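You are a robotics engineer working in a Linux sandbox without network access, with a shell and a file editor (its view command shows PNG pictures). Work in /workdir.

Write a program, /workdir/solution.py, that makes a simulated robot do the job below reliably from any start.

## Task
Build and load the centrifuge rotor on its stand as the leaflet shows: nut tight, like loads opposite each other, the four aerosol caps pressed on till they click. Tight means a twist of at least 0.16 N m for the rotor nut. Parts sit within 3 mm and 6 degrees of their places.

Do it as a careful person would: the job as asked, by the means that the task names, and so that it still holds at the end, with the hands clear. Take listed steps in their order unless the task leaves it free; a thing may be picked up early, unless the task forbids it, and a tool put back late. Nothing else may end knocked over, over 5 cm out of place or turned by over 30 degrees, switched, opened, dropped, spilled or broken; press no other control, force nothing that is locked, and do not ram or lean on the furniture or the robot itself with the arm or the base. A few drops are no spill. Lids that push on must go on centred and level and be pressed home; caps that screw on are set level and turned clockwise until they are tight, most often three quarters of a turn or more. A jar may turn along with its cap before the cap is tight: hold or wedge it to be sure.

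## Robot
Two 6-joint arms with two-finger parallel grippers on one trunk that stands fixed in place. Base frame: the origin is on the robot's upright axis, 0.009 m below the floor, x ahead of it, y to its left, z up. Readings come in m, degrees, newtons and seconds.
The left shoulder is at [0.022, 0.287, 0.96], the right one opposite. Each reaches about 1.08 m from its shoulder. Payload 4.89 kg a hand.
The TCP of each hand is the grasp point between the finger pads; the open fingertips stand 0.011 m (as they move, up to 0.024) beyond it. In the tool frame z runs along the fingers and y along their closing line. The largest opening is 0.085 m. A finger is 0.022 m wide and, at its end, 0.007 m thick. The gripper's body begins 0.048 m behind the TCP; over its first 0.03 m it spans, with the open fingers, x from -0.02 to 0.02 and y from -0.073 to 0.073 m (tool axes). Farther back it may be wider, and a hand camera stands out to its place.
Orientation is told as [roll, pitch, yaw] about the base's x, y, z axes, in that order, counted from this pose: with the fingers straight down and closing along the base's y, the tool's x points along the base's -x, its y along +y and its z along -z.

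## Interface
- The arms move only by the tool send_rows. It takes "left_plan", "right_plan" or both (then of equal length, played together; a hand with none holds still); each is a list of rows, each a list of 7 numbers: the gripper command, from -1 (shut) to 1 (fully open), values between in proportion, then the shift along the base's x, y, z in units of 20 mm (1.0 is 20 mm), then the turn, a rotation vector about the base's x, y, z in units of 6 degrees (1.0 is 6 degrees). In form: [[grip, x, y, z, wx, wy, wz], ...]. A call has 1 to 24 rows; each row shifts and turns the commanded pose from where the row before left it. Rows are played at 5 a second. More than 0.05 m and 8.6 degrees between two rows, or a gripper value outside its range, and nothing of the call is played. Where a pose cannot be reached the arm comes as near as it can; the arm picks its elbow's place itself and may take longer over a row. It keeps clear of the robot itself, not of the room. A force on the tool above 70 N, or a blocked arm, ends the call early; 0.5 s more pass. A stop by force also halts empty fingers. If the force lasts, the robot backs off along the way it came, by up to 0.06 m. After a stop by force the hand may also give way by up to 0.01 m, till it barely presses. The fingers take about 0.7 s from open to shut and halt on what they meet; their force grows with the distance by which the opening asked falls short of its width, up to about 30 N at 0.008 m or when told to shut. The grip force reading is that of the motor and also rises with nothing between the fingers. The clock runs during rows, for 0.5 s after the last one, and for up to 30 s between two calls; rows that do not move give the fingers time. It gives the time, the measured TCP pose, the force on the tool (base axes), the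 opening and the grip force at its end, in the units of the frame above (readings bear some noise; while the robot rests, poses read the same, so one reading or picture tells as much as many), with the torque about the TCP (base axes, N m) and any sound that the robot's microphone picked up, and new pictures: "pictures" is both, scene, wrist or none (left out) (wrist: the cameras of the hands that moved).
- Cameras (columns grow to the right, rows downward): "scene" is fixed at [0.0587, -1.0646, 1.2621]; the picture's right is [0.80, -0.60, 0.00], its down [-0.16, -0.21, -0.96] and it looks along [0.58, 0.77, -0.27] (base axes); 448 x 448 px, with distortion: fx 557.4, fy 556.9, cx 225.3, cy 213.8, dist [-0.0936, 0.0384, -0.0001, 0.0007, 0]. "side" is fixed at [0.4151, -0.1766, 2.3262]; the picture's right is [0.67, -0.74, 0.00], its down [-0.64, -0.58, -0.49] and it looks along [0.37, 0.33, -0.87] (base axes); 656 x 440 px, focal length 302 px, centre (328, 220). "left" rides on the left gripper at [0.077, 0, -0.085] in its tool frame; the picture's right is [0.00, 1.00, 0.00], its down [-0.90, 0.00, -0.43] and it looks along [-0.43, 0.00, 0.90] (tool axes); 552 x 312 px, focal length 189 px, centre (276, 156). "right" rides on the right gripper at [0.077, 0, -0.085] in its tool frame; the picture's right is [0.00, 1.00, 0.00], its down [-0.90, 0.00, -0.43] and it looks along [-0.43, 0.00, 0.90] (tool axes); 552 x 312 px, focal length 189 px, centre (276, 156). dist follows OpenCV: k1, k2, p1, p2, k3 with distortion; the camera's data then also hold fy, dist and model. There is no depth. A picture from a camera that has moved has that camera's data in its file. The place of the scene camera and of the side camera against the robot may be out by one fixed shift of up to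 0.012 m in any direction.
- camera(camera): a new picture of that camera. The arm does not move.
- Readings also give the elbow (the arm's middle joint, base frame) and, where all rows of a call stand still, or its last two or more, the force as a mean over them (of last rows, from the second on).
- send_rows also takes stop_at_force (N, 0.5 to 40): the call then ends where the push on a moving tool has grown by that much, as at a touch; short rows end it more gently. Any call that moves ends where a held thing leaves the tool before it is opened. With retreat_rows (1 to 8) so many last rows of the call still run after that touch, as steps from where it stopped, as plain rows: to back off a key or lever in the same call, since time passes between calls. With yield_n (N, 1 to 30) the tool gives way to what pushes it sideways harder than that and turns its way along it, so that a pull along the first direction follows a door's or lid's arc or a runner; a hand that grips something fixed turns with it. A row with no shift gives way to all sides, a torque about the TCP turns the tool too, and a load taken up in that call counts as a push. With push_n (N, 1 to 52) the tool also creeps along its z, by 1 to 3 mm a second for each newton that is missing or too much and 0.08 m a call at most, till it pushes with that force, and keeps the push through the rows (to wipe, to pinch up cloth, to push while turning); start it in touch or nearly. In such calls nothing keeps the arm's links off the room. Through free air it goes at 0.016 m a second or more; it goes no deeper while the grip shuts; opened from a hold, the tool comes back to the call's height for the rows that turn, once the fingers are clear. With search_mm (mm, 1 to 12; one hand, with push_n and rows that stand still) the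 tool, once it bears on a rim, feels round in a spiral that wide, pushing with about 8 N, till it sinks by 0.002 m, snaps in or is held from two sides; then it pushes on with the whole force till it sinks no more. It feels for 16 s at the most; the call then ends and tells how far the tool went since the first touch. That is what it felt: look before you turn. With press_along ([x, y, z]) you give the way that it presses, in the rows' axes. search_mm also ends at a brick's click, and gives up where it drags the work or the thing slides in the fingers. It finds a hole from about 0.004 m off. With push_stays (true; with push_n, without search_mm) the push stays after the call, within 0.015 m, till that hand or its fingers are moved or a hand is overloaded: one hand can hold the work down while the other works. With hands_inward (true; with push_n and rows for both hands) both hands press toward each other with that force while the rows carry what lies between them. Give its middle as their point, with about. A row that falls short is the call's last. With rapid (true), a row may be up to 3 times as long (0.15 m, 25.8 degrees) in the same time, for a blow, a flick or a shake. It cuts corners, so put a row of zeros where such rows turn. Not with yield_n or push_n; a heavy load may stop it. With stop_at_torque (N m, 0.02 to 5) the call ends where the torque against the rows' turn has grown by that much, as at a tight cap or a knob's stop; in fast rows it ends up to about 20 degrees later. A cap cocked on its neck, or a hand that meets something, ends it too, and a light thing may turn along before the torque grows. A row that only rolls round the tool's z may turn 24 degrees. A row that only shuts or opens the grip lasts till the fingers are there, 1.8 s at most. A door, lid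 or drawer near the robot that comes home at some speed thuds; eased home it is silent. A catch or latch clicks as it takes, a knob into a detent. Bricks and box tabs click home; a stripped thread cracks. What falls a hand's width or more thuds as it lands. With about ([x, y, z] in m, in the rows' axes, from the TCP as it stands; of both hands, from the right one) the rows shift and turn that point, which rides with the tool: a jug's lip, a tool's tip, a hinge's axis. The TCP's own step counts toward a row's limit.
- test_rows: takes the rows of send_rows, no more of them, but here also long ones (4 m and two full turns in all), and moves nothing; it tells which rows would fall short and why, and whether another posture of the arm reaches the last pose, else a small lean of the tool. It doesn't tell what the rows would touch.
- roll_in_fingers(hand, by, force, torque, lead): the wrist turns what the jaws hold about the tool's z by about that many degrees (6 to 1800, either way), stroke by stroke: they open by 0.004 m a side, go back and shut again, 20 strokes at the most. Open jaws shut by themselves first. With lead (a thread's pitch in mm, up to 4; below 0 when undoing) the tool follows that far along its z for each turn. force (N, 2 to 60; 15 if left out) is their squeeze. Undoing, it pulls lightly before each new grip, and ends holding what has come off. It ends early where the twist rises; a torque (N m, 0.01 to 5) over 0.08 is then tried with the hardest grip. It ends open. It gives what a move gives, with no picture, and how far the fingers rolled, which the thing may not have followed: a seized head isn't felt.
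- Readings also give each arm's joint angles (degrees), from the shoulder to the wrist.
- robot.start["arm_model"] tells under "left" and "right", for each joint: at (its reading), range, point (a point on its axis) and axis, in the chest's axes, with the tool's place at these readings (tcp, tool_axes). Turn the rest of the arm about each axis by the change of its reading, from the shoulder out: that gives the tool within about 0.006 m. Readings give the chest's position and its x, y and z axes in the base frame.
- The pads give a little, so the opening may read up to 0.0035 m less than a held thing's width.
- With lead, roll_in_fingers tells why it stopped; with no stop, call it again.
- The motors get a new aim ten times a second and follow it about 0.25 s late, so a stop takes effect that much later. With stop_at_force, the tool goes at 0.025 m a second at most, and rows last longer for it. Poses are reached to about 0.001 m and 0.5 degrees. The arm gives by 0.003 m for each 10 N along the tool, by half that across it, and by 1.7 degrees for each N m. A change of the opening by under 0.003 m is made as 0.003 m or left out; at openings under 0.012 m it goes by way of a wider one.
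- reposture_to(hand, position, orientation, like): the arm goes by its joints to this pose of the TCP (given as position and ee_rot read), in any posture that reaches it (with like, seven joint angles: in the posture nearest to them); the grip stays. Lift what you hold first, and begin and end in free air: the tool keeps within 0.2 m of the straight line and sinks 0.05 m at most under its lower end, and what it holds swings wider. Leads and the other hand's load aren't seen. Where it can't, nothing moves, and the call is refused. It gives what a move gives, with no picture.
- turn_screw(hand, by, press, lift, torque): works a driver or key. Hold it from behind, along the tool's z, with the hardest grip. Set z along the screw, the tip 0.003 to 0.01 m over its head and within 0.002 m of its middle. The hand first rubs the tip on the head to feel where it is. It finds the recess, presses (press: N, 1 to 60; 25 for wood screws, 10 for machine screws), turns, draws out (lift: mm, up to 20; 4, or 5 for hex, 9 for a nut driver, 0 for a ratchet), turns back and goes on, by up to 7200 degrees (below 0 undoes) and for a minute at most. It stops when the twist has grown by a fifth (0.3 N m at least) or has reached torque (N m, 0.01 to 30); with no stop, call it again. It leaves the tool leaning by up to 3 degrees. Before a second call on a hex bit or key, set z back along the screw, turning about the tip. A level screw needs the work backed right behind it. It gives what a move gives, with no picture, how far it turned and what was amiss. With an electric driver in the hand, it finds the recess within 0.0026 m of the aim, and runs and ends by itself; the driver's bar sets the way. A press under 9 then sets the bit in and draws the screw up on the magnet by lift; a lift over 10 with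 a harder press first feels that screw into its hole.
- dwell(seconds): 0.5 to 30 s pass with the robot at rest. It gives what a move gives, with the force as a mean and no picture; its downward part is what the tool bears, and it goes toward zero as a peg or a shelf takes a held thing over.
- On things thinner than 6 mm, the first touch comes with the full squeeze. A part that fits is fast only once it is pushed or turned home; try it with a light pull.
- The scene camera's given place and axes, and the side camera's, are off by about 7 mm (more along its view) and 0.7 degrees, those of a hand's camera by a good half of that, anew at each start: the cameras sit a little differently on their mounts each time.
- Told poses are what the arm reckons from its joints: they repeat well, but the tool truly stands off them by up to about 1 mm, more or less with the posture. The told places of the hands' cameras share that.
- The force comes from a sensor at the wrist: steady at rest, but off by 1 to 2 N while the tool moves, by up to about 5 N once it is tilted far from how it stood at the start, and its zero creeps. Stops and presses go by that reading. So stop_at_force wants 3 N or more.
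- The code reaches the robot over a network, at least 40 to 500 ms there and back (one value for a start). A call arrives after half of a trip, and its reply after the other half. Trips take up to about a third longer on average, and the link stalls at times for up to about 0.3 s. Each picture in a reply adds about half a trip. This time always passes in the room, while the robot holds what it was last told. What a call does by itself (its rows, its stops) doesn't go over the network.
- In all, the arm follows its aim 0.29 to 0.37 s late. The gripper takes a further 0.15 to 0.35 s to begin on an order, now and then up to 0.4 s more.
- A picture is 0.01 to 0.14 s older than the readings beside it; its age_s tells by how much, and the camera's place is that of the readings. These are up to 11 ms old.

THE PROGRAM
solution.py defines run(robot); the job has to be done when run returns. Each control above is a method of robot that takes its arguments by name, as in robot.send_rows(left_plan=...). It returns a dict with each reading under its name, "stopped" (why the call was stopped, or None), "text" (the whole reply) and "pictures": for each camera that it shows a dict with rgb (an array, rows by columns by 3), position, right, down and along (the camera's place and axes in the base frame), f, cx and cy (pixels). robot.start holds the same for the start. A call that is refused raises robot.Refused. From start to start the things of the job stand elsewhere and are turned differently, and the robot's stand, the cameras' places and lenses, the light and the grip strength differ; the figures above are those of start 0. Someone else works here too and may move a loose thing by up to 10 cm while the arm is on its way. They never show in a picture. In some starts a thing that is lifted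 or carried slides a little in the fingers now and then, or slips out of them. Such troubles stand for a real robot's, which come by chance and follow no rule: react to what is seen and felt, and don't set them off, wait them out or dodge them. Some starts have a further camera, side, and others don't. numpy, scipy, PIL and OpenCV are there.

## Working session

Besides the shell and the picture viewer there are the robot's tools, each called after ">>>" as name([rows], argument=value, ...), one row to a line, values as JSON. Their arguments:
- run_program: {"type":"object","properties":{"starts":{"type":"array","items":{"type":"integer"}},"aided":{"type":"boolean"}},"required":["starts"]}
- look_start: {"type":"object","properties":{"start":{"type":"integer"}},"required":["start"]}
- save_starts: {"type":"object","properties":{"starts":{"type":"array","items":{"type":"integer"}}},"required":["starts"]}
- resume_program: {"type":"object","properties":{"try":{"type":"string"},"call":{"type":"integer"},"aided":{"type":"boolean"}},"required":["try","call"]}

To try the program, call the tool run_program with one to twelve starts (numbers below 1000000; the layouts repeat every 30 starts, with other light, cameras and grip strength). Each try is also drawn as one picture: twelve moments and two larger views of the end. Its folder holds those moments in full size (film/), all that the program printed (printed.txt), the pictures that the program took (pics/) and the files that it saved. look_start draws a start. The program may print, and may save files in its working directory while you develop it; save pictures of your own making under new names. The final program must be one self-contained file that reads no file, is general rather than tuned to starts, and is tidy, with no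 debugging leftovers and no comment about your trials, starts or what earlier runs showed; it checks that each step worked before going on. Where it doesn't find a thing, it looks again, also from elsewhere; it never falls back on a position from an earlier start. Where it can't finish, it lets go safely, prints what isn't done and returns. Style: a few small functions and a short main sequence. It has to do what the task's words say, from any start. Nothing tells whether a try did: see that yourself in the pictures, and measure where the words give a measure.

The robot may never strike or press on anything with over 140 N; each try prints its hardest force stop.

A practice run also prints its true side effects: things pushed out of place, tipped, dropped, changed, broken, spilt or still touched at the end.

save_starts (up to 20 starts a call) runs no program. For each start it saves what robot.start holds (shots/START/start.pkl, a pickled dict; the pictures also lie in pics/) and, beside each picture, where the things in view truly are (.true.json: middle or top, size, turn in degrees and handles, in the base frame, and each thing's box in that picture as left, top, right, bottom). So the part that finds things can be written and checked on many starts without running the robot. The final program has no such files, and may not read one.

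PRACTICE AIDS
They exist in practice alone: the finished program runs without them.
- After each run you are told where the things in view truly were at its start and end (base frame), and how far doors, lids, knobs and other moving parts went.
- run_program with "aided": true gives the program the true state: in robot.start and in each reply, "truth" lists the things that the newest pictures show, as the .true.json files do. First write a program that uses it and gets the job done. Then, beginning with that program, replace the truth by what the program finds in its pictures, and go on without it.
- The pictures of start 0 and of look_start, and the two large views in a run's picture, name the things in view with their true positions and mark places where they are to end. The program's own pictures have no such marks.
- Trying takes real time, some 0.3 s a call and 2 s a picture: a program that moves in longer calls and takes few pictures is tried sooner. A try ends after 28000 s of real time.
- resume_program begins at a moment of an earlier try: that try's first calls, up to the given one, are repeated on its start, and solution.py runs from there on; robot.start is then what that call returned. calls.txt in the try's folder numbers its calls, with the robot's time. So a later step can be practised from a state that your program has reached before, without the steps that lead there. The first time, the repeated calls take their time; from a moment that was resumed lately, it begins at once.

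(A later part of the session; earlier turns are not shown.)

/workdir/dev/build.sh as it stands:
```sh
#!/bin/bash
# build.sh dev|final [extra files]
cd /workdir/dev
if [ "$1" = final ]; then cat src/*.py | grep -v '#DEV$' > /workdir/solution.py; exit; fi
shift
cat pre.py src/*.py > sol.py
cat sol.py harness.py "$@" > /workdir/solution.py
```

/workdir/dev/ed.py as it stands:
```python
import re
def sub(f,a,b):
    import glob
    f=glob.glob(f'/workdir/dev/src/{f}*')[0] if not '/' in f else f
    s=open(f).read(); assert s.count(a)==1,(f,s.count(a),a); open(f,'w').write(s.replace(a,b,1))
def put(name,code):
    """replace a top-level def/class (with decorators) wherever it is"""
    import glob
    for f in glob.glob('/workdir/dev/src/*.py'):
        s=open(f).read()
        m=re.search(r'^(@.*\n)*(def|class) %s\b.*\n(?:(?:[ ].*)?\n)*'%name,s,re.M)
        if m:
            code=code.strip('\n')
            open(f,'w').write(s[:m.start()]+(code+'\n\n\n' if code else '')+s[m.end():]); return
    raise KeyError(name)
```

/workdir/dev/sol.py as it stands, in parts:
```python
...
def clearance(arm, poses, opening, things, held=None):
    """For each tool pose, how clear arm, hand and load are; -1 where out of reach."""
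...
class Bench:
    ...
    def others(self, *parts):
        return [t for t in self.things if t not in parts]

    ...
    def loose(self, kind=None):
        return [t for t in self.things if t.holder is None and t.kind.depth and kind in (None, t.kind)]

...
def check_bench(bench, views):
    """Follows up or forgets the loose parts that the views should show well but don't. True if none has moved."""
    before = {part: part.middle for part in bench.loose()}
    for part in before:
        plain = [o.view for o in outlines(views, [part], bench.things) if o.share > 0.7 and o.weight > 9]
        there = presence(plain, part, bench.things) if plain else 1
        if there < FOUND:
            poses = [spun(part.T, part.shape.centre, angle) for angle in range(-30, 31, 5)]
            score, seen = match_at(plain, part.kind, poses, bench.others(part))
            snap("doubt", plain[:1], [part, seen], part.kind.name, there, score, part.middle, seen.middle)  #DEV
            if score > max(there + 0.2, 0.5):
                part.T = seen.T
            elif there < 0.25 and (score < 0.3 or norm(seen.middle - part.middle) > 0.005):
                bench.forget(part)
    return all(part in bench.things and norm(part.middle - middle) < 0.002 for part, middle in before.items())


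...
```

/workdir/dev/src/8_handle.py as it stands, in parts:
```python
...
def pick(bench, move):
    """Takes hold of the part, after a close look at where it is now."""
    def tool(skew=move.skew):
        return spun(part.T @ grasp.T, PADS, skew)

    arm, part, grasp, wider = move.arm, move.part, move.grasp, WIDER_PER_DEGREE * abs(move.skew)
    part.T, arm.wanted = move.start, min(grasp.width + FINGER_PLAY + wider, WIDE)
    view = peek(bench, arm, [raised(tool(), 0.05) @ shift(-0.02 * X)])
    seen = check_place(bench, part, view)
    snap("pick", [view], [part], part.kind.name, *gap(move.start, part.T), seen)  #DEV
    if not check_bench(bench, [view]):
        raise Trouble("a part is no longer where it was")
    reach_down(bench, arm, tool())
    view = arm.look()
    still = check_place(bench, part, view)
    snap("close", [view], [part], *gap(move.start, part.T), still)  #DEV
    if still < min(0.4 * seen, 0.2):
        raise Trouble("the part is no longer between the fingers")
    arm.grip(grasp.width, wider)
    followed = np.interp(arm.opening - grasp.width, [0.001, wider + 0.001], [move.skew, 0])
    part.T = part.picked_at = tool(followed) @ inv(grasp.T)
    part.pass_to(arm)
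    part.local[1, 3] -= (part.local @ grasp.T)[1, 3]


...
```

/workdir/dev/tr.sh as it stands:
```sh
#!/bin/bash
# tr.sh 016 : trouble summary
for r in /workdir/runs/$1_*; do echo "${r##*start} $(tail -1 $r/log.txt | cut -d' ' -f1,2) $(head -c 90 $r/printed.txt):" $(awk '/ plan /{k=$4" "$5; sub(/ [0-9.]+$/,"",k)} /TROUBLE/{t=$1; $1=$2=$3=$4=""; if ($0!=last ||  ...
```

```bash
cd /workdir/dev && python3 - <<'E'
from ed import *
sub('7_','''True if none has moved."""
    before = {part: part.middle for part in bench.loose()}
''','''True if none is gone."""
    before = bench.loose()
''')
sub('7_','''    return all(part in bench.things and norm(part.middle - middle) < 0.002 for part, middle in before.items())''','''    return bench.loose() == before''')
sub('8_','''    if not check_bench(bench, [view]):
''','''    if not check_bench(bench, [view]) or clearance(arm, tool()[None], arm.wanted, bench.others(part))[0] < -0.001:
''')
E
./build.sh dev; python3 t_dry.py "[6,9,3]"
```

```text
6 cpu30 t757 n316 cR30 nL20 [l 104 t30] bL50 bL40 bL20 bL40 yaR20 yaL20 raL-50 raL10 rtL40 ytR30 ytR20 ytL20 ytL30 rtR20 cL-50 cL40 cL20 cR50
9 cpu20 t660 n279 cR40 nL10 [l 144 t10] bL30 bL10 bL10 bL30 yaL10 yaL10 raL30 raL0 rtL30 ytL10 ytL10 ytL10 ytL20 rtL20 cL30 cL10 cL10 cL50
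3 cpu27 t691 n280 cL30 nL10 [l 336 t0] bL10 bL10 bL10 ~abL50s14 ~abL0 bL0 yaL10 ~ayaL-40s14 ~ayaL0 yaL0 raL10 raL0 rtL10 ytL10 ytL10 ytL10 ytL10 rtL20 cL10 cL10 cL10 ~acL-60s-28 ~acL0 cL0
```

>>> run_program(starts=[60,61,62,64,65,67,68,69,70,71,74,75])

```text
start 60: the program ran to its end; ended at 1162 s after 498 calls; force stops 0; side effects: none; picture: runs/018_start60/film.png
truly, at the start (base frame, m): rotor stand middle [0.849, -0.04, 0.796], turned -86.0 degrees; rotor cross middle [0.89, -0.305, 0.764], turned -100.0 degrees; rotor bucket middle [0.933, 0.159, 0.778], turned -90.0 degrees; yellow tube adapter middle [0.996, -0.015, 0.783], turned 29.0 degrees; short yellow sample tube middle [0.727, -0.243, 0.787], turned -86.0 degrees; short yellow sample tube middle [0.73, -0.281, 0.787], turned -86.0 degrees; rotor bucket middle [0.849, 0.154, 0.778], turned -155.0 degrees; red tube adapter middle [0.66, 0.097, 0.783], turned 141.0 degrees; long red sample tube middle [0.732, -0.319, 0.8], turned -86.0 degrees; rotor bucket middle [0.624, 0.341, 0.778], turned -109.0 degrees; yellow tube adapter middle [0.973, 0.318, 0.783], turned 17.0 degrees; short yellow sample tube middle [0.734, -0.357, 0.787], turned -86.0 degrees; short yellow sample tube middle [0.737, -0.395, 0.787], turned -86.0 degrees; rotor bucket middle [0.895, 0.316, 0.778], turned -173.0 degrees; red tube adapter middle [0.775, 0.131, 0.783], turned -140.0 degrees; long red sample tube middle [0.739, -0.433, 0.8], turned -86.0 degrees
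truly, at the end (base frame, m): rotor stand middle [0.849, -0.04, 0.796], turned -86.0 degrees; rotor cross middle [0.849, -0.04, 0.814], turned -86.0 degrees; rotor bucket middle [0.843, 0.032, 0.792], turned -86.0 degrees; yellow tube adapter middle [0.853, -0.111, 0.801], turned 94.0 degrees; short yellow sample tube middle [0.832, 0.029, 0.833], turned -19.0 degrees; short yellow sample tube middle [0.864, -0.109, 0.833], turned -66.0 degrees; rotor bucket middle [0.854, -0.112, 0.792], turned -86.0 degrees; red tube adapter middle [0.777, -0.044, 0.801], turned -176.0 degrees; long red sample tube middle [0.921, -0.034, 0.827], turned -73.0 degrees; rotor bucket middle [0.92, -0.034, 0.792], turned -176.0 degrees; yellow tube adapter middle [0.843, 0.031, 0.801], turned -86.0 degrees; short yellow sample tube middle [0.854, 0.03, 0.833], turned -9.0 degrees; short yellow sample tube middle [0.841, -0.11, 0.833], turned -8.0 degrees; rotor bucket middle [0.778, -0.045, 0.792], turned -176.0 degrees; red tube adapter middle [0.92, -0.034, 0.801], turned -176.0 degrees; long red sample tube middle [0.775, -0.045, 0.827], turned -46.0 degrees
Done.

start 61: the program ran to its end; ended at 1003 s after 508 calls; force stops 0; side effects: none; picture: runs/018_start61/film.png
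truly, at the start (base frame, m): rotor stand middle [0.889, -0.026, 0.791], turned -89.0 degrees; rotor cross middle [0.912, -0.339, 0.759], turned -161.0 degrees; rotor bucket middle [0.923, 0.153, 0.773], turned -105.0 degrees; yellow tube adapter middle [0.694, 0.111, 0.778], turned 54.0 degrees; short yellow sample tube middle [0.758, -0.224, 0.782], turned -89.0 degrees; short yellow sample tube middle [0.759, -0.262, 0.782], turned -89.0 degrees; rotor bucket middle [0.975, 0.26, 0.773], turned -153.0 degrees; red tube adapter middle [0.736, -0.099, 0.778], turned 30.0 degrees; long red sample tube middle [0.76, -0.3, 0.795], turned -89.0 degrees; rotor bucket middle [0.675, 0.317, 0.773], turned 169.0 degrees; yellow tube adapter middle [0.898, 0.232, 0.778], turned -103.0 degrees; short yellow sample tube middle [0.76, -0.338, 0.782], turned -89.0 degrees; short yellow sample tube middle [0.761, -0.376, 0.782], turned -89.0 degrees; rotor bucket middle [0.853, 0.349, 0.773], turned -145.0 degrees; red tube adapter middle [1.03, 0.171, 0.778], turned -128.0 degrees; long red sample tube middle [0.762, -0.414, 0.795], turned -89.0 degrees
truly, at the end (base frame, m): rotor stand middle [0.889, -0.026, 0.791], turned -89.0 degrees; rotor cross middle [0.889, -0.026, 0.809], turned 179.0 degrees; rotor bucket middle [0.887, -0.099, 0.787], turned -91.0 degrees; yellow tube adapter middle [0.889, 0.046, 0.797], turned 90.0 degrees; short yellow sample tube middle [0.9, 0.044, 0.828], turned -45.0 degrees; short yellow sample tube middle [0.878, 0.044, 0.828], turned -90.0 degrees; rotor bucket middle [0.817, -0.025, 0.787], turned 179.0 degrees; red tube adapter middle [0.961, -0.028, 0.797], turned -1.0 degrees; long red sample tube middle [0.959, -0.029, 0.822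], turned -76.0 degrees; rotor bucket middle [0.962, -0.028, 0.787], turned 179.0 degrees; yellow tube adapter middle [0.887, -0.098, 0.797], turned -91.0 degrees; short yellow sample tube middle [0.898, -0.097, 0.828], turned -16.0 degrees; short yellow sample tube middle [0.875, -0.096, 0.828], turned -16.0 degrees; rotor bucket middle [0.89, 0.047, 0.787], turned -90.0 degrees; red tube adapter middle [0.816, -0.025, 0.797], turned 179.0 degrees; long red sample tube middle [0.816, -0.025, 0.823], turned -59.0 degrees
Done.

start 62: the program ran to its end; ended at 1141 s after 513 calls; force stops 0; side effects: none; picture: runs/018_start62/film.png
truly, at the start (base frame, m): rotor stand middle [0.879, 0.032, 0.797], turned -87.0 degrees; rotor cross middle [0.915, -0.226, 0.765], turned -125.0 degrees; rotor bucket middle [0.843, 0.279, 0.779], turned -25.0 degrees; yellow tube adapter middle [0.659, 0.318, 0.784], turned -132.0 degrees; short yellow sample tube middle [0.733, -0.154, 0.788], turned -88.0 degrees; short yellow sample tube middle [0.735, -0.192, 0.788], turned -88.0 degrees; rotor bucket middle [0.746, 0.215, 0.779], turned 128.0 degrees; red tube adapter middle [0.831, 0.191, 0.784], turned 34.0 degrees; long red sample tube middle [0.736, -0.23, 0.801], turned -88.0 degrees; rotor bucket middle [0.656, 0.431, 0.779], turned 68.0 degrees; yellow tube adapter middle [0.983, 0.364, 0.784], turned 77.0 degrees; short yellow sample tube middle [0.737, -0.268, 0.788], turned -88.0 degrees; short yellow sample tube middle [0.738, -0.306, 0.788], turned -88.0 degrees; rotor bucket middle [0.946, 0.438, 0.779], turned -105.0 degrees; red tube adapter middle [0.842, 0.424, 0.784], turned -89.0 degrees; long red sample tube middle [0.739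, -0.344, 0.801], turned -88.0 degrees
truly, at the end (base frame, m): rotor stand middle [0.878, 0.033, 0.797], turned -87.0 degrees; rotor cross middle [0.878, 0.033, 0.815], turned -87.0 degrees; rotor bucket middle [0.806, 0.029, 0.793], turned 3.0 degrees; yellow tube adapter middle [0.88, -0.039, 0.802], turned -87.0 degrees; short yellow sample tube middle [0.868, -0.041, 0.834], turned -98.0 degrees; short yellow sample tube middle [0.891, -0.04, 0.834], turned -131.0 degrees; rotor bucket middle [0.949, 0.036, 0.793], turned -177.0 degrees; red tube adapter middle [0.949, 0.036, 0.802], turned 3.0 degrees; long red sample tube middle [0.949, 0.037, 0.828], turned -74.0 degrees; rotor bucket middle [0.881, -0.038, 0.793], turned 93.0 degrees; yellow tube adapter middle [0.874, 0.104, 0.802], turned 93.0 degrees; short yellow sample tube middle [0.885, 0.105, 0.834], turned -43.0 degrees; short yellow sample tube middle [0.862, 0.104, 0.834], turned -25.0 degrees; rotor bucket middle [0.875, 0.105, 0.793], turned -87.0 degrees; red tube adapter middle [0.807, 0.029, 0.802], turned -177.0 degrees; long red sample tube middle [0.807, 0.03, 0.828], turned -72.0 degrees
Done.

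start 64: the program ran to its end; ended at 534 s after 232 calls; force stops 0; side effects: none; picture: runs/018_start64/film.png
truly, at the start (base frame, m): rotor stand middle [0.911, -0.073, 0.799], turned -1.0 degrees; rotor cross middle [0.887, -0.359, 0.768], turned -99.0 degrees; rotor bucket middle [0.856, 0.154, 0.782], turned -50.0 degrees; yellow tube adapter middle [0.752, 0.33, 0.786], turned -20.0 degrees; short yellow sample tube middle [0.739, -0.236, 0.791], turned -87.0 degrees; short yellow sample tube middle [0.741, -0.274, 0.791], turned -87.0 degrees; rotor bucket middle [0.971, 0.228, 0.782], turned -37.0 degrees; red tube adapter middle [0.752, -0.093, 0.786], turned 170.0 degrees; long red sample tube middle [0.743, -0.311, 0.803], turned -87.0 degrees; rotor bucket middle [1.068, 0.197, 0.782], turned -67.0 degrees; yellow tube adapter middle [0.677, 0.041, 0.786], turned 32.0 degrees; short yellow sample tube middle [0.745, -0.349, 0.791], turned -87.0 degrees; short yellow sample tube middle [0.748, -0.387, 0.791], turned -87.0 degrees; rotor bucket middle [0.85, 0.316, 0.782], turned 78.0 degrees; red tube adapter middle [0.777, 0.091, 0.786], turned -25.0 degrees; long red sample tube middle [0.75, -0.425, 0.803], turned -87.0 degrees
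truly, at the end (base frame, m): rotor stand middle [0.911, -0.073, 0.799], turned -1.0 degrees; rotor cross middle [0.911, -0.073, 0.817], turned -94.0 degrees; rotor bucket middle [0.916, -0.001, 0.795], turned -94.0 degrees; yellow tube adapter middle [0.752, 0.33, 0.786], turned -20.0 degrees; short yellow sample tube middle [0.739, -0.236, 0.791], turned -87.0 degrees; short yellow sample tube middle [0.741, -0.274, 0.791], turned -87.0 degrees; rotor bucket middle [0.906, -0.145, 0.795], turned -94.0 degrees; red tube adapter middle [0.752, -0.093, 0.786], turned 170.0 degrees; long red sample tube middle [0.743, -0.311, 0.803], turned -87.0 degrees; rotor bucket middle [0.842, -0.074, 0.833], turned 176.0 degrees; yellow tube adapter middle [0.677, 0.041, 0.786], turned 32.0 degrees; short yellow sample tube middle [0.745, -0.349, 0.791], turned -87.0 degrees; short yellow sample tube middle [0.748, -0.387, 0.791], turned -87.0 degrees; rotor bucket middle [0.982, -0.078, 0.795], turned -4.0 degrees; red tube adapter middle [0.777, 0.091, 0.786], turned -25.0 degrees; long red sample tube middle [0.75, -0.425, 0.803], turned -87.0 degrees
Gave up: a pose is out of reach. Not done: bucket, yellow adapter, yellow adapter, red adapter, red adapter, red tube, yellow tube, yellow tube, yellow tube, yellow tube, red tube, cap, cap, cap, cap, levelling

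start 65: the program ran to its end; ended at 1048 s after 459 calls; force stops 0; side effects: none; picture: runs/018_start65/film.png
truly, at the start (base frame, m): rotor stand middle [0.834, 0.049, 0.801], turned -86.0 degrees; rotor cross middle [0.897, -0.236, 0.769], turned 86.0 degrees; rotor bucket middle [0.734, 0.268, 0.783], turned 56.0 degrees; yellow tube adapter middle [0.661, 0.085, 0.787], turned -105.0 degrees; short yellow sample tube middle [0.677, -0.106, 0.792], turned -92.0 degrees; short yellow sample tube middle [0.676, -0.144, 0.792], turned -92.0 degrees; rotor bucket middle [0.963, 0.243, 0.783], turned -98.0 degrees; red tube adapter middle [0.957, 0.388, 0.787], turned 54.0 degrees; long red sample tube middle [0.674, -0.182, 0.804], turned -92.0 degrees; rotor bucket middle [0.64, 0.389, 0.783], turned 177.0 degrees; yellow tube adapter middle [0.887, 0.377, 0.787], turned 116.0 degrees; short yellow sample tube middle [0.673, -0.22, 0.792], turned -92.0 degrees; short yellow sample tube middle [0.671, -0.258, 0.792], turned -92.0 degrees; rotor bucket middle [0.965, 0.492, 0.783], turned -104.0 degrees; red tube adapter middle [0.796, 0.459, 0.787], turned -111.0 degrees; long red sample tube middle [0.67, -0.296, 0.804], turned -92.0 degrees
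truly, at the end (base frame, m): rotor stand middle [0.834, 0.049, 0.801], turned -86.0 degrees; rotor cross middle [0.834, 0.049, 0.818], turned 94.0 degrees; rotor bucket middle [0.838, -0.022, 0.796], turned 94.0 degrees; yellow tube adapter middle [0.837, -0.022, 0.806], turned -86.0 degrees; short yellow sample tube middle [0.825, -0.023, 0.837], turned -101.0 degrees; short yellow sample tube middle [0.848, -0.022, 0.837], turned -134.0 degrees; rotor bucket middle [0.829, 0.12, 0.796], turned -85.0 degrees; red tube adapter middle [0.761, 0.045, 0.806], turned 5.0 degrees; long red sample tube middle [0.907, 0.055, 0.832], turned -56.0 degrees; rotor bucket middle [0.905, 0.055, 0.796], turned -176.0 degrees; yellow tube adapter middle [0.829, 0.121, 0.806], turned 95.0 degrees; short yellow sample tube middle [0.839, 0.123, 0.837], turned -41.0 degrees; short yellow sample tube middle [0.817, 0.121, 0.837], turned -25.0 degrees; rotor bucket middle [0.761, 0.045, 0.796], turned -176.0 degrees; red tube adapter middle [0.906, 0.055, 0.806], turned -176.0 degrees; long red sample tube middle [0.761, 0.044, 0.832], turned -70.0 degrees
Done.

start 67: the program ran to its end; ended at 226 s after 76 calls; force stops 0; side effects: none; picture: runs/018_start67/film.png
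truly, at the start (base frame, m): rotor stand middle [0.838, 0.054, 0.795], turned -83.0 degrees; rotor cross middle [0.927, -0.193, 0.763], turned 178.0 degrees; rotor bucket middle [0.889, 0.229, 0.777], turned -40.0 degrees; yellow tube adapter middle [0.632, 0.383, 0.782], turned -71.0 degrees; short yellow sample tube middle [0.724, -0.14, 0.786], turned -83.0 degrees; short yellow sample tube middle [0.729, -0.177, 0.786], turned -83.0 degrees; rotor bucket middle [0.875, 0.377, 0.777], turned -171.0 degrees; red tube adapter middle [1.064, 0.37, 0.782], turned -155.0 degrees; long red sample tube middle [0.734, -0.215, 0.799], turned -83.0 degrees; rotor bucket middle [0.717, 0.356, 0.777], turned -94.0 degrees; yellow tube adapter middle [0.616, 0.277, 0.782], turned -64.0 degrees; short yellow sample tube middle [0.738, -0.253, 0.786], turned -83.0 degrees; short yellow sample tube middle [0.743, -0.29, 0.786], turned -83.0 degrees; rotor bucket middle [0.813, 0.478, 0.777], turned 3.0 degrees; red tube adapter middle [0.641, 0.204, 0.782], turned 145.0 degrees; long red sample tube middle [0.747, -0.328, 0.799], turned -83.0 degrees
truly, at the end (base frame, m): rotor stand middle [0.838, 0.054, 0.795], turned -83.0 degrees; rotor cross middle [0.888, -0.005, 0.792], turned -180.0 degrees; rotor bucket middle [0.889, 0.229, 0.777], turned -40.0 degrees; yellow tube adapter middle [0.632, 0.383, 0.782], turned -71.0 degrees; short yellow sample tube middle [0.724, -0.14, 0.786], turned -83.0 degrees; short yellow sample tube middle [0.729, -0.177, 0.786], turned -83.0 degrees; rotor bucket middle [0.875, 0.377, 0.777], turned -171.0 degrees; red tube adapter middle [1.064, 0.37, 0.782], turned -155.0 degrees; long red sample tube middle [0.734, -0.215, 0.799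], turned -83.0 degrees; rotor bucket middle [0.717, 0.356, 0.777], turned -94.0 degrees; yellow tube adapter middle [0.616, 0.277, 0.782], turned -64.0 degrees; short yellow sample tube middle [0.738, -0.253, 0.786], turned -83.0 degrees; short yellow sample tube middle [0.743, -0.29, 0.786], turned -83.0 degrees; rotor bucket middle [0.813, 0.478, 0.777], turned 3.0 degrees; red tube adapter middle [0.641, 0.204, 0.782], turned 145.0 degrees; long red sample tube middle [0.747, -0.328, 0.799], turned -83.0 degrees
Gave up: no hand can get at the cross. Not done: cross, nut, bucket, bucket, bucket, bucket, yellow adapter, yellow adapter, red adapter, red adapter, red tube, yellow tube, yellow tube, yellow tube, yellow tube, red tube, cap, cap, cap, cap, levelling

start 68: the program ran to its end; ended at 997 s after 469 calls; force stops 0; side effects: none; picture: runs/018_start68/film.png
truly, at the start (base frame, m): rotor stand middle [0.897, -0.088, 0.801], turned -98.0 degrees; rotor cross middle [0.861, -0.321, 0.769], turned -174.0 degrees; rotor bucket middle [0.994, 0.067, 0.783], turned -92.0 degrees; yellow tube adapter middle [0.895, 0.069, 0.787], turned 19.0 degrees; short yellow sample tube middle [0.695, -0.233, 0.792], turned -94.0 degrees; short yellow sample tube middle [0.692, -0.271, 0.792], turned -94.0 degrees; rotor bucket middle [0.847, 0.16, 0.783], turned 129.0 degrees; red tube adapter middle [0.737, 0.043, 0.787], turned 54.0 degrees; long red sample tube middle [0.689, -0.309, 0.804], turned -94.0 degrees; rotor bucket middle [0.658, 0.109, 0.783], turned -3.0 degrees; yellow tube adapter middle [0.862, 0.295, 0.787], turned -78.0 degrees; short yellow sample tube middle [0.687, -0.347, 0.792], turned -94.0 degrees; short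 yellow sample tube middle [0.684, -0.385, 0.792], turned -94.0 degrees; rotor bucket middle [0.946, 0.317, 0.783], turned -59.0 degrees; red tube adapter middle [1.017, 0.17, 0.787], turned 53.0 degrees; long red sample tube middle [0.681, -0.423, 0.804], turned -94.0 degrees
truly, at the end (base frame, m): rotor stand middle [0.896, -0.088, 0.801], turned -98.0 degrees; rotor cross middle [0.896, -0.088, 0.819], turned 175.0 degrees; rotor bucket middle [0.824, -0.081, 0.797], turned 175.0 degrees; yellow tube adapter middle [0.888, -0.16, 0.806], turned 85.0 degrees; short yellow sample tube middle [0.89, -0.014, 0.837], turned -100.0 degrees; short yellow sample tube middle [0.913, -0.017, 0.838], turned -129.0 degrees; rotor bucket middle [0.889, -0.159, 0.797], turned 85.0 degrees; red tube adapter middle [0.967, -0.094, 0.806], turned -5.0 degrees; long red sample tube middle [0.967, -0.094, 0.832], turned -81.0 degrees; rotor bucket middle [0.967, -0.094, 0.797], turned -5.0 degrees; yellow tube adapter middle [0.902, -0.016, 0.806], turned -95.0 degrees; short yellow sample tube middle [0.899, -0.163, 0.838], turned -22.0 degrees; short yellow sample tube middle [0.876, -0.161, 0.838], turned -24.0 degrees; rotor bucket middle [0.902, -0.017, 0.797], turned -95.0 degrees; red tube adapter middle [0.824, -0.081, 0.806], turned -5.0 degrees; long red sample tube middle [0.824, -0.08, 0.832], turned -71.0 degrees
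Done.

start 69: the program ran to its end; ended at 1100 s after 482 calls; force stops 0; side effects: none; picture: runs/018_start69/film.png
truly, at the start (base frame, m): rotor stand middle [0.924, 0.131, 0.802], turned 163.0 degrees; rotor cross middle [0.979, -0.167, 0.77], turned 93.0 degrees; rotor bucket middle [0.963, 0.308, 0.784], turned -88.0 degrees; yellow tube adapter middle [0.912, 0.374, 0.788], turned -103.0 degrees; short yellow sample tube middle [0.764, -0.054, 0.793], turned -88.0 degrees; short yellow sample tube middle [0.765, -0.092, 0.793], turned -88.0 degrees; rotor bucket middle [1.042, 0.344, 0.784], turned 2.0 degrees; red tube adapter middle [0.815, 0.308, 0.788], turned 46.0 degrees; long red sample tube middle [0.767, -0.13, 0.805], turned -88.0 degrees; rotor bucket middle [0.941, 0.451, 0.784], turned -94.0 degrees; yellow tube adapter middle [0.792, 0.439, 0.788], turned -104.0 degrees; short yellow sample tube middle [0.768, -0.168, 0.793], turned -88.0 degrees; short yellow sample tube middle [0.769, -0.206, 0.793], turned -88.0 degrees; rotor bucket middle [1.049, 0.484, 0.784], turned -150.0 degrees; red tube adapter middle [0.853, 0.507, 0.788], turned 50.0 degrees; long red sample tube middle [0.77, -0.244, 0.805], turned -88.0 degrees
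truly, at the end (base frame, m): rotor stand middle [0.924, 0.131, 0.802], turned 163.0 degrees; rotor cross middle [0.925, 0.131, 0.82], turned 73.0 degrees; rotor bucket middle [0.945, 0.2, 0.798], turned -107.0 degrees; yellow tube adapter middle [0.944, 0.2, 0.807], turned -107.0 degrees; short yellow sample tube middle [0.913, 0.057, 0.839], turned -44.0 degrees; short yellow sample tube middle [0.954, 0.195, 0.839], turned -75.0 degrees; rotor bucket middle [0.993, 0.109, 0.798], turned -17.0 degrees; red tube adapter middle [0.855, 0.152, 0.807], turned -17.0 degrees; long red sample tube middle [0.993, 0.109, 0.833], turned -74.0 degrees; rotor bucket middle [0.903, 0.062, 0.798], turned -107.0 degrees; yellow tube adapter middle [0.903, 0.061, 0.807], turned -107.0 degrees; short yellow sample tube middle [0.891, 0.064, 0.839], turned -49.0 degrees; short yellow sample tube middle [0.932, 0.202, 0.839], turned -46.0 degrees; rotor bucket middle [0.855, 0.152, 0.798], turned 163.0 degrees; red tube adapter middle [0.993, 0.11, 0.807], turned -17.0 degrees; long red sample tube middle [0.857, 0.151, 0.833], turned -62.0 degrees
Done.

start 70: the program ran to its end; ended at 1022 s after 466 calls; force stops 0; side effects: none; picture: runs/018_start70/film.png
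truly, at the start (base frame, m): rotor stand middle [0.826, 0.009, 0.795], turned -86.0 degrees; rotor cross middle [0.852, -0.245, 0.763], turned 100.0 degrees; rotor bucket middle [0.704, 0.355, 0.777], turned 25.0 degrees; yellow tube adapter middle [0.75, 0.203, 0.782], turned 80.0 degrees; short yellow sample tube middle [0.714, -0.179, 0.786], turned -87.0 degrees; short yellow sample tube middle [0.716, -0.217, 0.786], turned -87.0 degrees; rotor bucket middle [0.959, 0.226, 0.777], turned -168.0 degrees; red tube adapter middle [0.979, 0.005, 0.782], turned -36.0 degrees; long red sample tube middle [0.717, -0.255, 0.799], turned -87.0 degrees; rotor bucket middle [0.655, 0.073, 0.777], turned 45.0 degrees; yellow tube adapter middle [0.63, 0.284, 0.782], turned -82.0 degrees; short yellow sample tube middle [0.719, -0.292, 0.786], turned -87.0 degrees; short yellow sample tube middle [0.721, -0.33, 0.786], turned -87.0 degrees; rotor bucket middle [1.09, 0.295, 0.777], turned 145.0 degrees; red tube adapter middle [0.77, 0.441, 0.782], turned -7.0 degrees; long red sample tube middle [0.723, -0.368, 0.799], turned -87.0 degrees
truly, at the end (base frame, m): rotor stand middle [0.826, 0.009, 0.795], turned -86.0 degrees; rotor cross middle [0.826, 0.009, 0.813], turned 95.0 degrees; rotor bucket middle [0.897, 0.016, 0.791], turned 5.0 degrees; yellow tube adapter middle [0.821, 0.081, 0.8], turned 95.0 degrees; short yellow sample tube middle [0.82, -0.065, 0.832], turned -142.0 degrees; short yellow sample tube middle [0.831, 0.083, 0.832], turned -69.0 degrees; rotor bucket middle [0.82, 0.081, 0.791], turned 95.0 degrees; red tube adapter middle [0.753, 0.004, 0.8], turned 5.0 degrees; long red sample tube middle [0.896, 0.015, 0.826], turned -68.0 degrees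; rotor bucket middle [0.832, -0.062, 0.791], turned 94.0 degrees; yellow tube adapter middle [0.832, -0.063, 0.8], turned -86.0 degrees; short yellow sample tube middle [0.843, -0.062, 0.832], turned -8.0 degrees; short yellow sample tube middle [0.81, 0.082, 0.832], turned -9.0 degrees; rotor bucket middle [0.753, 0.004, 0.791], turned -175.0 degrees; red tube adapter middle [0.897, 0.016, 0.8], turned 5.0 degrees; long red sample tube middle [0.754, 0.004, 0.826], turned -60.0 degrees
Done.

start 71: the program ran to its end; ended at 1361 s after 615 calls; force stops 0; side effects: none; picture: runs/018_start71/film.png
truly, at the start (base frame, m): rotor stand middle [0.861, 0.101, 0.8], turned -96.0 degrees; rotor cross middle [0.906, -0.213, 0.768], turned -82.0 degrees; rotor bucket middle [0.676, 0.218, 0.782], turned 74.0 degrees; yellow tube adapter middle [0.685, 0.357, 0.786], turned -6.0 degrees; short yellow sample tube middle [0.716, -0.117, 0.791], turned -90.0 degrees; short yellow sample tube middle [0.715, -0.155, 0.791], turned -90.0 degrees; rotor bucket middle [0.679, 0.471, 0.782], turned -98.0 degrees; red tube adapter middle [0.755, 0.319, 0.786], turned 29.0 degrees; long red sample tube middle [0.715, -0.193, 0.804], turned -90.0 degrees; rotor bucket middle [0.848, 0.307, 0.782], turned 119.0 degrees; yellow tube adapter middle [0.675, 0.295, 0.786], turned 116.0 degrees; short yellow sample tube middle [0.715, -0.231, 0.791], turned -90.0 degrees; short yellow sample tube middle [0.715, -0.269, 0.791], turned -90.0 degrees; rotor bucket middle [0.907, 0.421, 0.782], turned 132.0 degrees; red tube adapter middle [1.105, 0.415, 0.786], turned -105.0 degrees; long red sample tube middle [0.714, -0.307, 0.804], turned -90.0 degrees
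truly, at the end (base frame, m): rotor stand middle [0.86, 0.101, 0.8], turned -96.0 degrees; rotor cross middle [0.861, 0.101, 0.818], turned -97.0 degrees; rotor bucket middle [0.869, 0.172, 0.796], turned 83.0 degrees; yellow tube adapter middle [0.868, 0.172, 0.805], turned -97.0 degrees; short yellow sample tube middle [0.862, 0.027, 0.837], turned -56.0 degrees; short yellow sample tube middle [0.839, 0.03, 0.837], turned -67.0 degrees; rotor bucket middle [0.933, 0.093, 0.796], turned 173.0 degrees; red tube adapter middle [0.932, 0.092, 0.805], turned -7.0 degrees; long red sample tube middle [0.93, 0.093, 0.831], turned -51.0 degrees; rotor bucket middle [0.852, 0.03, 0.796], turned 83.0 degrees; yellow tube adapter middle [0.851, 0.029, 0.805], turned 83.0 degrees; short yellow sample tube middle [0.879, 0.169, 0.837], turned -37.0 degrees; short yellow sample tube middle [0.856, 0.172, 0.837], turned -35.0 degrees; rotor bucket middle [0.789, 0.109, 0.796], turned 173.0 degrees; red tube adapter middle [0.79, 0.109, 0.805], turned 173.0 degrees; long red sample tube middle [0.792, 0.109, 0.831], turned -52.0 degrees
Done.

start 74: the program ran to its end; ended at 1280 s after 540 calls; force stops 0; side effects: none; picture: runs/018_start74/film.png
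truly, at the start (base frame, m): rotor stand middle [0.906, -0.041, 0.793], turned -87.0 degrees; rotor cross middle [0.94, -0.284, 0.761], turned -1.0 degrees; rotor bucket middle [0.928, 0.153, 0.775], turned -3.0 degrees; yellow tube adapter middle [0.841, 0.166, 0.78], turned -86.0 degrees; short yellow sample tube middle [0.74, -0.222, 0.784], turned -90.0 degrees; short yellow sample tube middle [0.74, -0.26, 0.784], turned -90.0 degrees; rotor bucket middle [0.672, 0.268, 0.775], turned -45.0 degrees; red tube adapter middle [0.764, 0.195, 0.78], turned -54.0 degrees; long red sample tube middle [0.74, -0.298, 0.797], turned -90.0 degrees; rotor bucket middle [0.919, 0.295, 0.775], turned -89.0 degrees; yellow tube adapter middle [1.003, 0.146, 0.78], turned -171.0 degrees; short yellow sample tube middle [0.741, -0.336, 0.784], turned -90.0 degrees; short yellow sample tube middle [0.741, -0.374, 0.784], turned -90.0 degrees; rotor bucket middle [1.063, 0.284, 0.775], turned -110.0 degrees; red tube adapter middle [0.674, 0.37, 0.78], turned -134.0 degrees; long red sample tube middle [0.741, -0.412, 0.797], turned -90.0 degrees
truly, at the end (base frame, m): rotor stand middle [0.906, -0.041, 0.793], turned -87.0 degrees; rotor cross middle [0.907, -0.041, 0.811], turned 3.0 degrees; rotor bucket middle [0.836, -0.045, 0.789], turned 3.0 degrees; yellow tube adapter middle [0.902, 0.031, 0.799], turned -87.0 degrees; short yellow sample tube middle [0.913, 0.03, 0.83], turned -42.0 degrees; short yellow sample tube middle [0.89, 0.029, 0.83], turned -88.0 degrees; rotor bucket middle [0.978, -0.038, 0.789], turned 3.0 degrees; red tube adapter middle [0.835, -0.045, 0.799], turned 3.0 degrees; long red sample tube middle [0.979, -0.038, 0.825], turned -73.0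 degrees; rotor bucket middle [0.902, 0.031, 0.789], turned -87.0 degrees; yellow tube adapter middle [0.911, -0.114, 0.799], turned -87.0 degrees; short yellow sample tube middle [0.922, -0.113, 0.83], turned -12.0 degrees; short yellow sample tube middle [0.898, -0.114, 0.83], turned -11.0 degrees; rotor bucket middle [0.911, -0.114, 0.789], turned -87.0 degrees; red tube adapter middle [0.978, -0.038, 0.799], turned -177.0 degrees; long red sample tube middle [0.834, -0.045, 0.825], turned -59.0 degrees
Done.

start 75: the program ran to its end; ended at 1204 s after 503 calls; force stops 0; side effects: none; picture: runs/018_start75/film.png
truly, at the start (base frame, m): rotor stand middle [0.857, 0.106, 0.796], turned 28.0 degrees; rotor cross middle [0.911, -0.17, 0.764], turned 95.0 degrees; rotor bucket middle [0.678, 0.412, 0.778], turned -108.0 degrees; yellow tube adapter middle [0.623, 0.328, 0.782], turned -149.0 degrees; short yellow sample tube middle [0.728, -0.087, 0.787], turned -83.0 degrees; short yellow sample tube middle [0.733, -0.125, 0.787], turned -83.0 degrees; rotor bucket middle [0.968, 0.354, 0.778], turned 175.0 degrees; red tube adapter middle [0.893, 0.457, 0.782], turned -84.0 degrees; long red sample tube middle [0.737, -0.163, 0.799], turned -83.0 degrees; rotor bucket middle [0.708, 0.317, 0.778], turned 101.0 degrees; yellow tube adapter middle [1.002, 0.534, 0.782], turned 56.0 degrees; short yellow sample tube middle [0.742, -0.2, 0.787], turned -83.0 degrees; short yellow sample tube middle [0.746, -0.238, 0.787], turned -83.0 degrees; rotor bucket middle [0.783, 0.507, 0.778], turned -44.0 degrees; red tube adapter middle [0.79, 0.411, 0.782], turned -54.0 degrees; long red sample tube middle [0.751, -0.276, 0.799],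 turned -83.0 degrees
truly, at the end (base frame, m): rotor stand middle [0.857, 0.106, 0.796], turned 28.0 degrees; rotor cross middle [0.857, 0.106, 0.813], turned 120.0 degrees; rotor bucket middle [0.919, 0.141, 0.791], turned -151.0 degrees; yellow tube adapter middle [0.918, 0.142, 0.801], turned -151.0 degrees; short yellow sample tube middle [0.924, 0.133, 0.832], turned -39.0 degrees; short yellow sample tube middle [0.913, 0.153, 0.832], turned -112.0 degrees; rotor bucket middle [0.823, 0.168, 0.791], turned 119.0 degrees; red tube adapter middle [0.893, 0.044, 0.801], turned -61.0 degrees; long red sample tube middle [0.892, 0.044, 0.827], turned -40.0 degrees; rotor bucket middle [0.893, 0.044, 0.791], turned 119.0 degrees; yellow tube adapter middle [0.794, 0.071, 0.801], turned 30.0 degrees; short yellow sample tube middle [0.801, 0.062, 0.832], turned -7.0 degrees; short yellow sample tube middle [0.789, 0.082, 0.832], turned -100.0 degrees; rotor bucket middle [0.794, 0.071, 0.791], turned -150.0 degrees; red tube adapter middle [0.822, 0.168, 0.801], turned -61.0 degrees; long red sample tube middle [0.821, 0.169, 0.827], turned -67.0 degrees
Done.
```

```bash
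cd /workdir/dev && ./tr.sh 018
```

```text
60 1162s cpu50 Done.:
61 1003s cpu47 Done.:
62 1141s cpu48 Done.:
64 534s cpu29 Gave up: a pose is out of reach. Not done: bucket, yellow adapter, yellow adapter, red ada: 524s [bucket] a pose is out of reach;
65 1048s cpu52 Done.:
67 225s cpu177 Gave up: no hand can get at the cross. Not done: cross, nut, bucket, bucket, bucket, bucke: 120s [cross] SLIP; 191s [cross] no hand can get at the cross;
68 997s cpu43 Done.:
69 1100s cpu45 Done.:
70 1022s cpu64 Done.: 403s [bucket] SLIP;
71 1361s cpu80 Done.: 99s [cross] gone; 413s [bucket] SLIP; 834s [cap] SLIP; 866s [cap] moved; 1170s [cap] the cap doesn't go in;
74 1280s cpu50 Done.: 529s [yellow adapter] moved; 1029s [cap] the cap doesn't go in;
75 1204s cpu174 Done.: 108s [cross] SLIP;
```

```bash
cd /workdir/dev; ls; wc -l src/*; cat build.sh res.sh tr.sh l.sh; ls /workdir /workdir/runs 2>/dev/null | head -100
```

```text
base.py
bench1.pkl
bench24.pkl
bench3.pkl
bench6.pkl
bench8.pkl
bench9.pkl
build.sh
cal1.py
calR.npy
caps.pkl
d1.py
e1.py
e2.py
e3.py
e4.py
e5.py
ed.py
ex1.py
ex2.py
ex3.py
ex4.py
ex5.py
g1.py
g2.py
g3.py
geo.py
harness.py
l.sh
lv.py
m1.py
m10.py
m2.py
m3.py
m4.py
m5.py
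m6.py
m7.py
m8.py
m9.py
o1
o2
pre.py
res.sh
rp.py
s.py
show.py
sl.py
sol.py
src
src_v1
src_v2
src_v3
st.py
summ.py
sv.py
t10.py
t11.py
t12.py
t13.py
t14.py
t15.py
t2.py
t3.py
t4.py
t5.py
t6.py
t7.py
t8.py
t9.py
t_drop.py
t_dry.py
t_find.py
t_plan.py
tr.sh
v.py
vis.py
x_top.py
z.py
z2.py
  142 src/1_geometry.py
  119 src/2_parts.py
  213 src/3_vision.py
  147 src/4_find.py
  135 src/5_arm.py
  238 src/6_plan.py
  227 src/7_bench.py
  363 src/8_handle.py
  113 src/9_job.py
 1697 total
#!/bin/bash
# build.sh dev|final [extra files]
cd /workdir/dev
if [ "$1" = final ]; then cat src/*.py | grep -v '#DEV$' > /workdir/solution.py; exit; fi
shift
cat pre.py src/*.py > sol.py
cat sol.py harness.py "$@" > /workdir/solution.py
#!/bin/bash
# res.sh 012_63 363 : dev build that resumes from that checkpoint
cd /workdir/dev
python3 -c "print('CKCALL, CK =', $2, ',', open('/workdir/runs/${1/_/_start}/ck%04d.pkl' % $2, 'rb').read())" > /tmp/ck.py
./build.sh dev /tmp/ck.py ${@:3}
#!/bin/bash
# tr.sh 016 : trouble summary
for r in /workdir/runs/$1_*; do echo "${r##*start} $(tail -1 $r/log.txt | cut -d' ' -f1,2) $(head -c 90 $r/printed.txt):" $(awk '/ plan /{k=$4" "$5; sub(/ [0-9.]+$/,"",k)} /TROUBLE/{t=$1; $1=$2=$3=$4=""; if ($0!=last || $0 ~ /slipped/) print t,"["k"]",$0";"; last=$0}' $r/log.txt | sed 's/the part slipped out of the fingers/SLIP/; s/a part is no longer where it was/moved/; s/the part is no longer between the fingers/gone/'); done
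#!/bin/bash
# l.sh run from_time to_time [grep] [width]
awk -v a=$2 -v b=$3 '{t=$1+0} t>=a && t<=b' /workdir/runs/${1/_/_start}/log.txt | cut -d' ' -f1,3- | grep -E "${4:-.}" | sed -E "s/ +/ /g; s/, /,/g; s/'press_along': \[0,0,-1\]//; s/'stop_at_force'/saf/; s/\((left|right) hand\)//; s/ M \[[^]]*\]//; s/'push_n': ([0-9]+\.?[0-9]?)[0-9]*/push \1/; s/np.float64//g" | cut -c1-${5:-150}
/workdir:
dev
pics
runs
shots
solution.py
start0
view

/workdir/runs:
003_start3
004_start0
005_start0
006_start0
007_start0
008_start1
008_start24
008_start3
008_start6
008_start8
008_start9
009_start0
009_start1
010_start0
010_start1
011_start30
011_start31
011_start32
011_start33
011_start34
011_start36
011_start38
011_start39
012_start35
012_start37
012_start40
012_start41
012_start42
012_start43
012_start44
012_start45
012_start46
012_start49
012_start59
012_start63
013_start63
014_start63
015_start42
016_start47
016_start48
016_start50
016_start51
016_start52
016_start53
016_start54
016_start55
016_start56
016_start57
016_start58
016_start66
017_start66
018_start60
018_start61
018_start62
018_start64
018_start65
018_start67
018_start68
018_start69
018_start70
018_start71
018_start74
018_start75
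```

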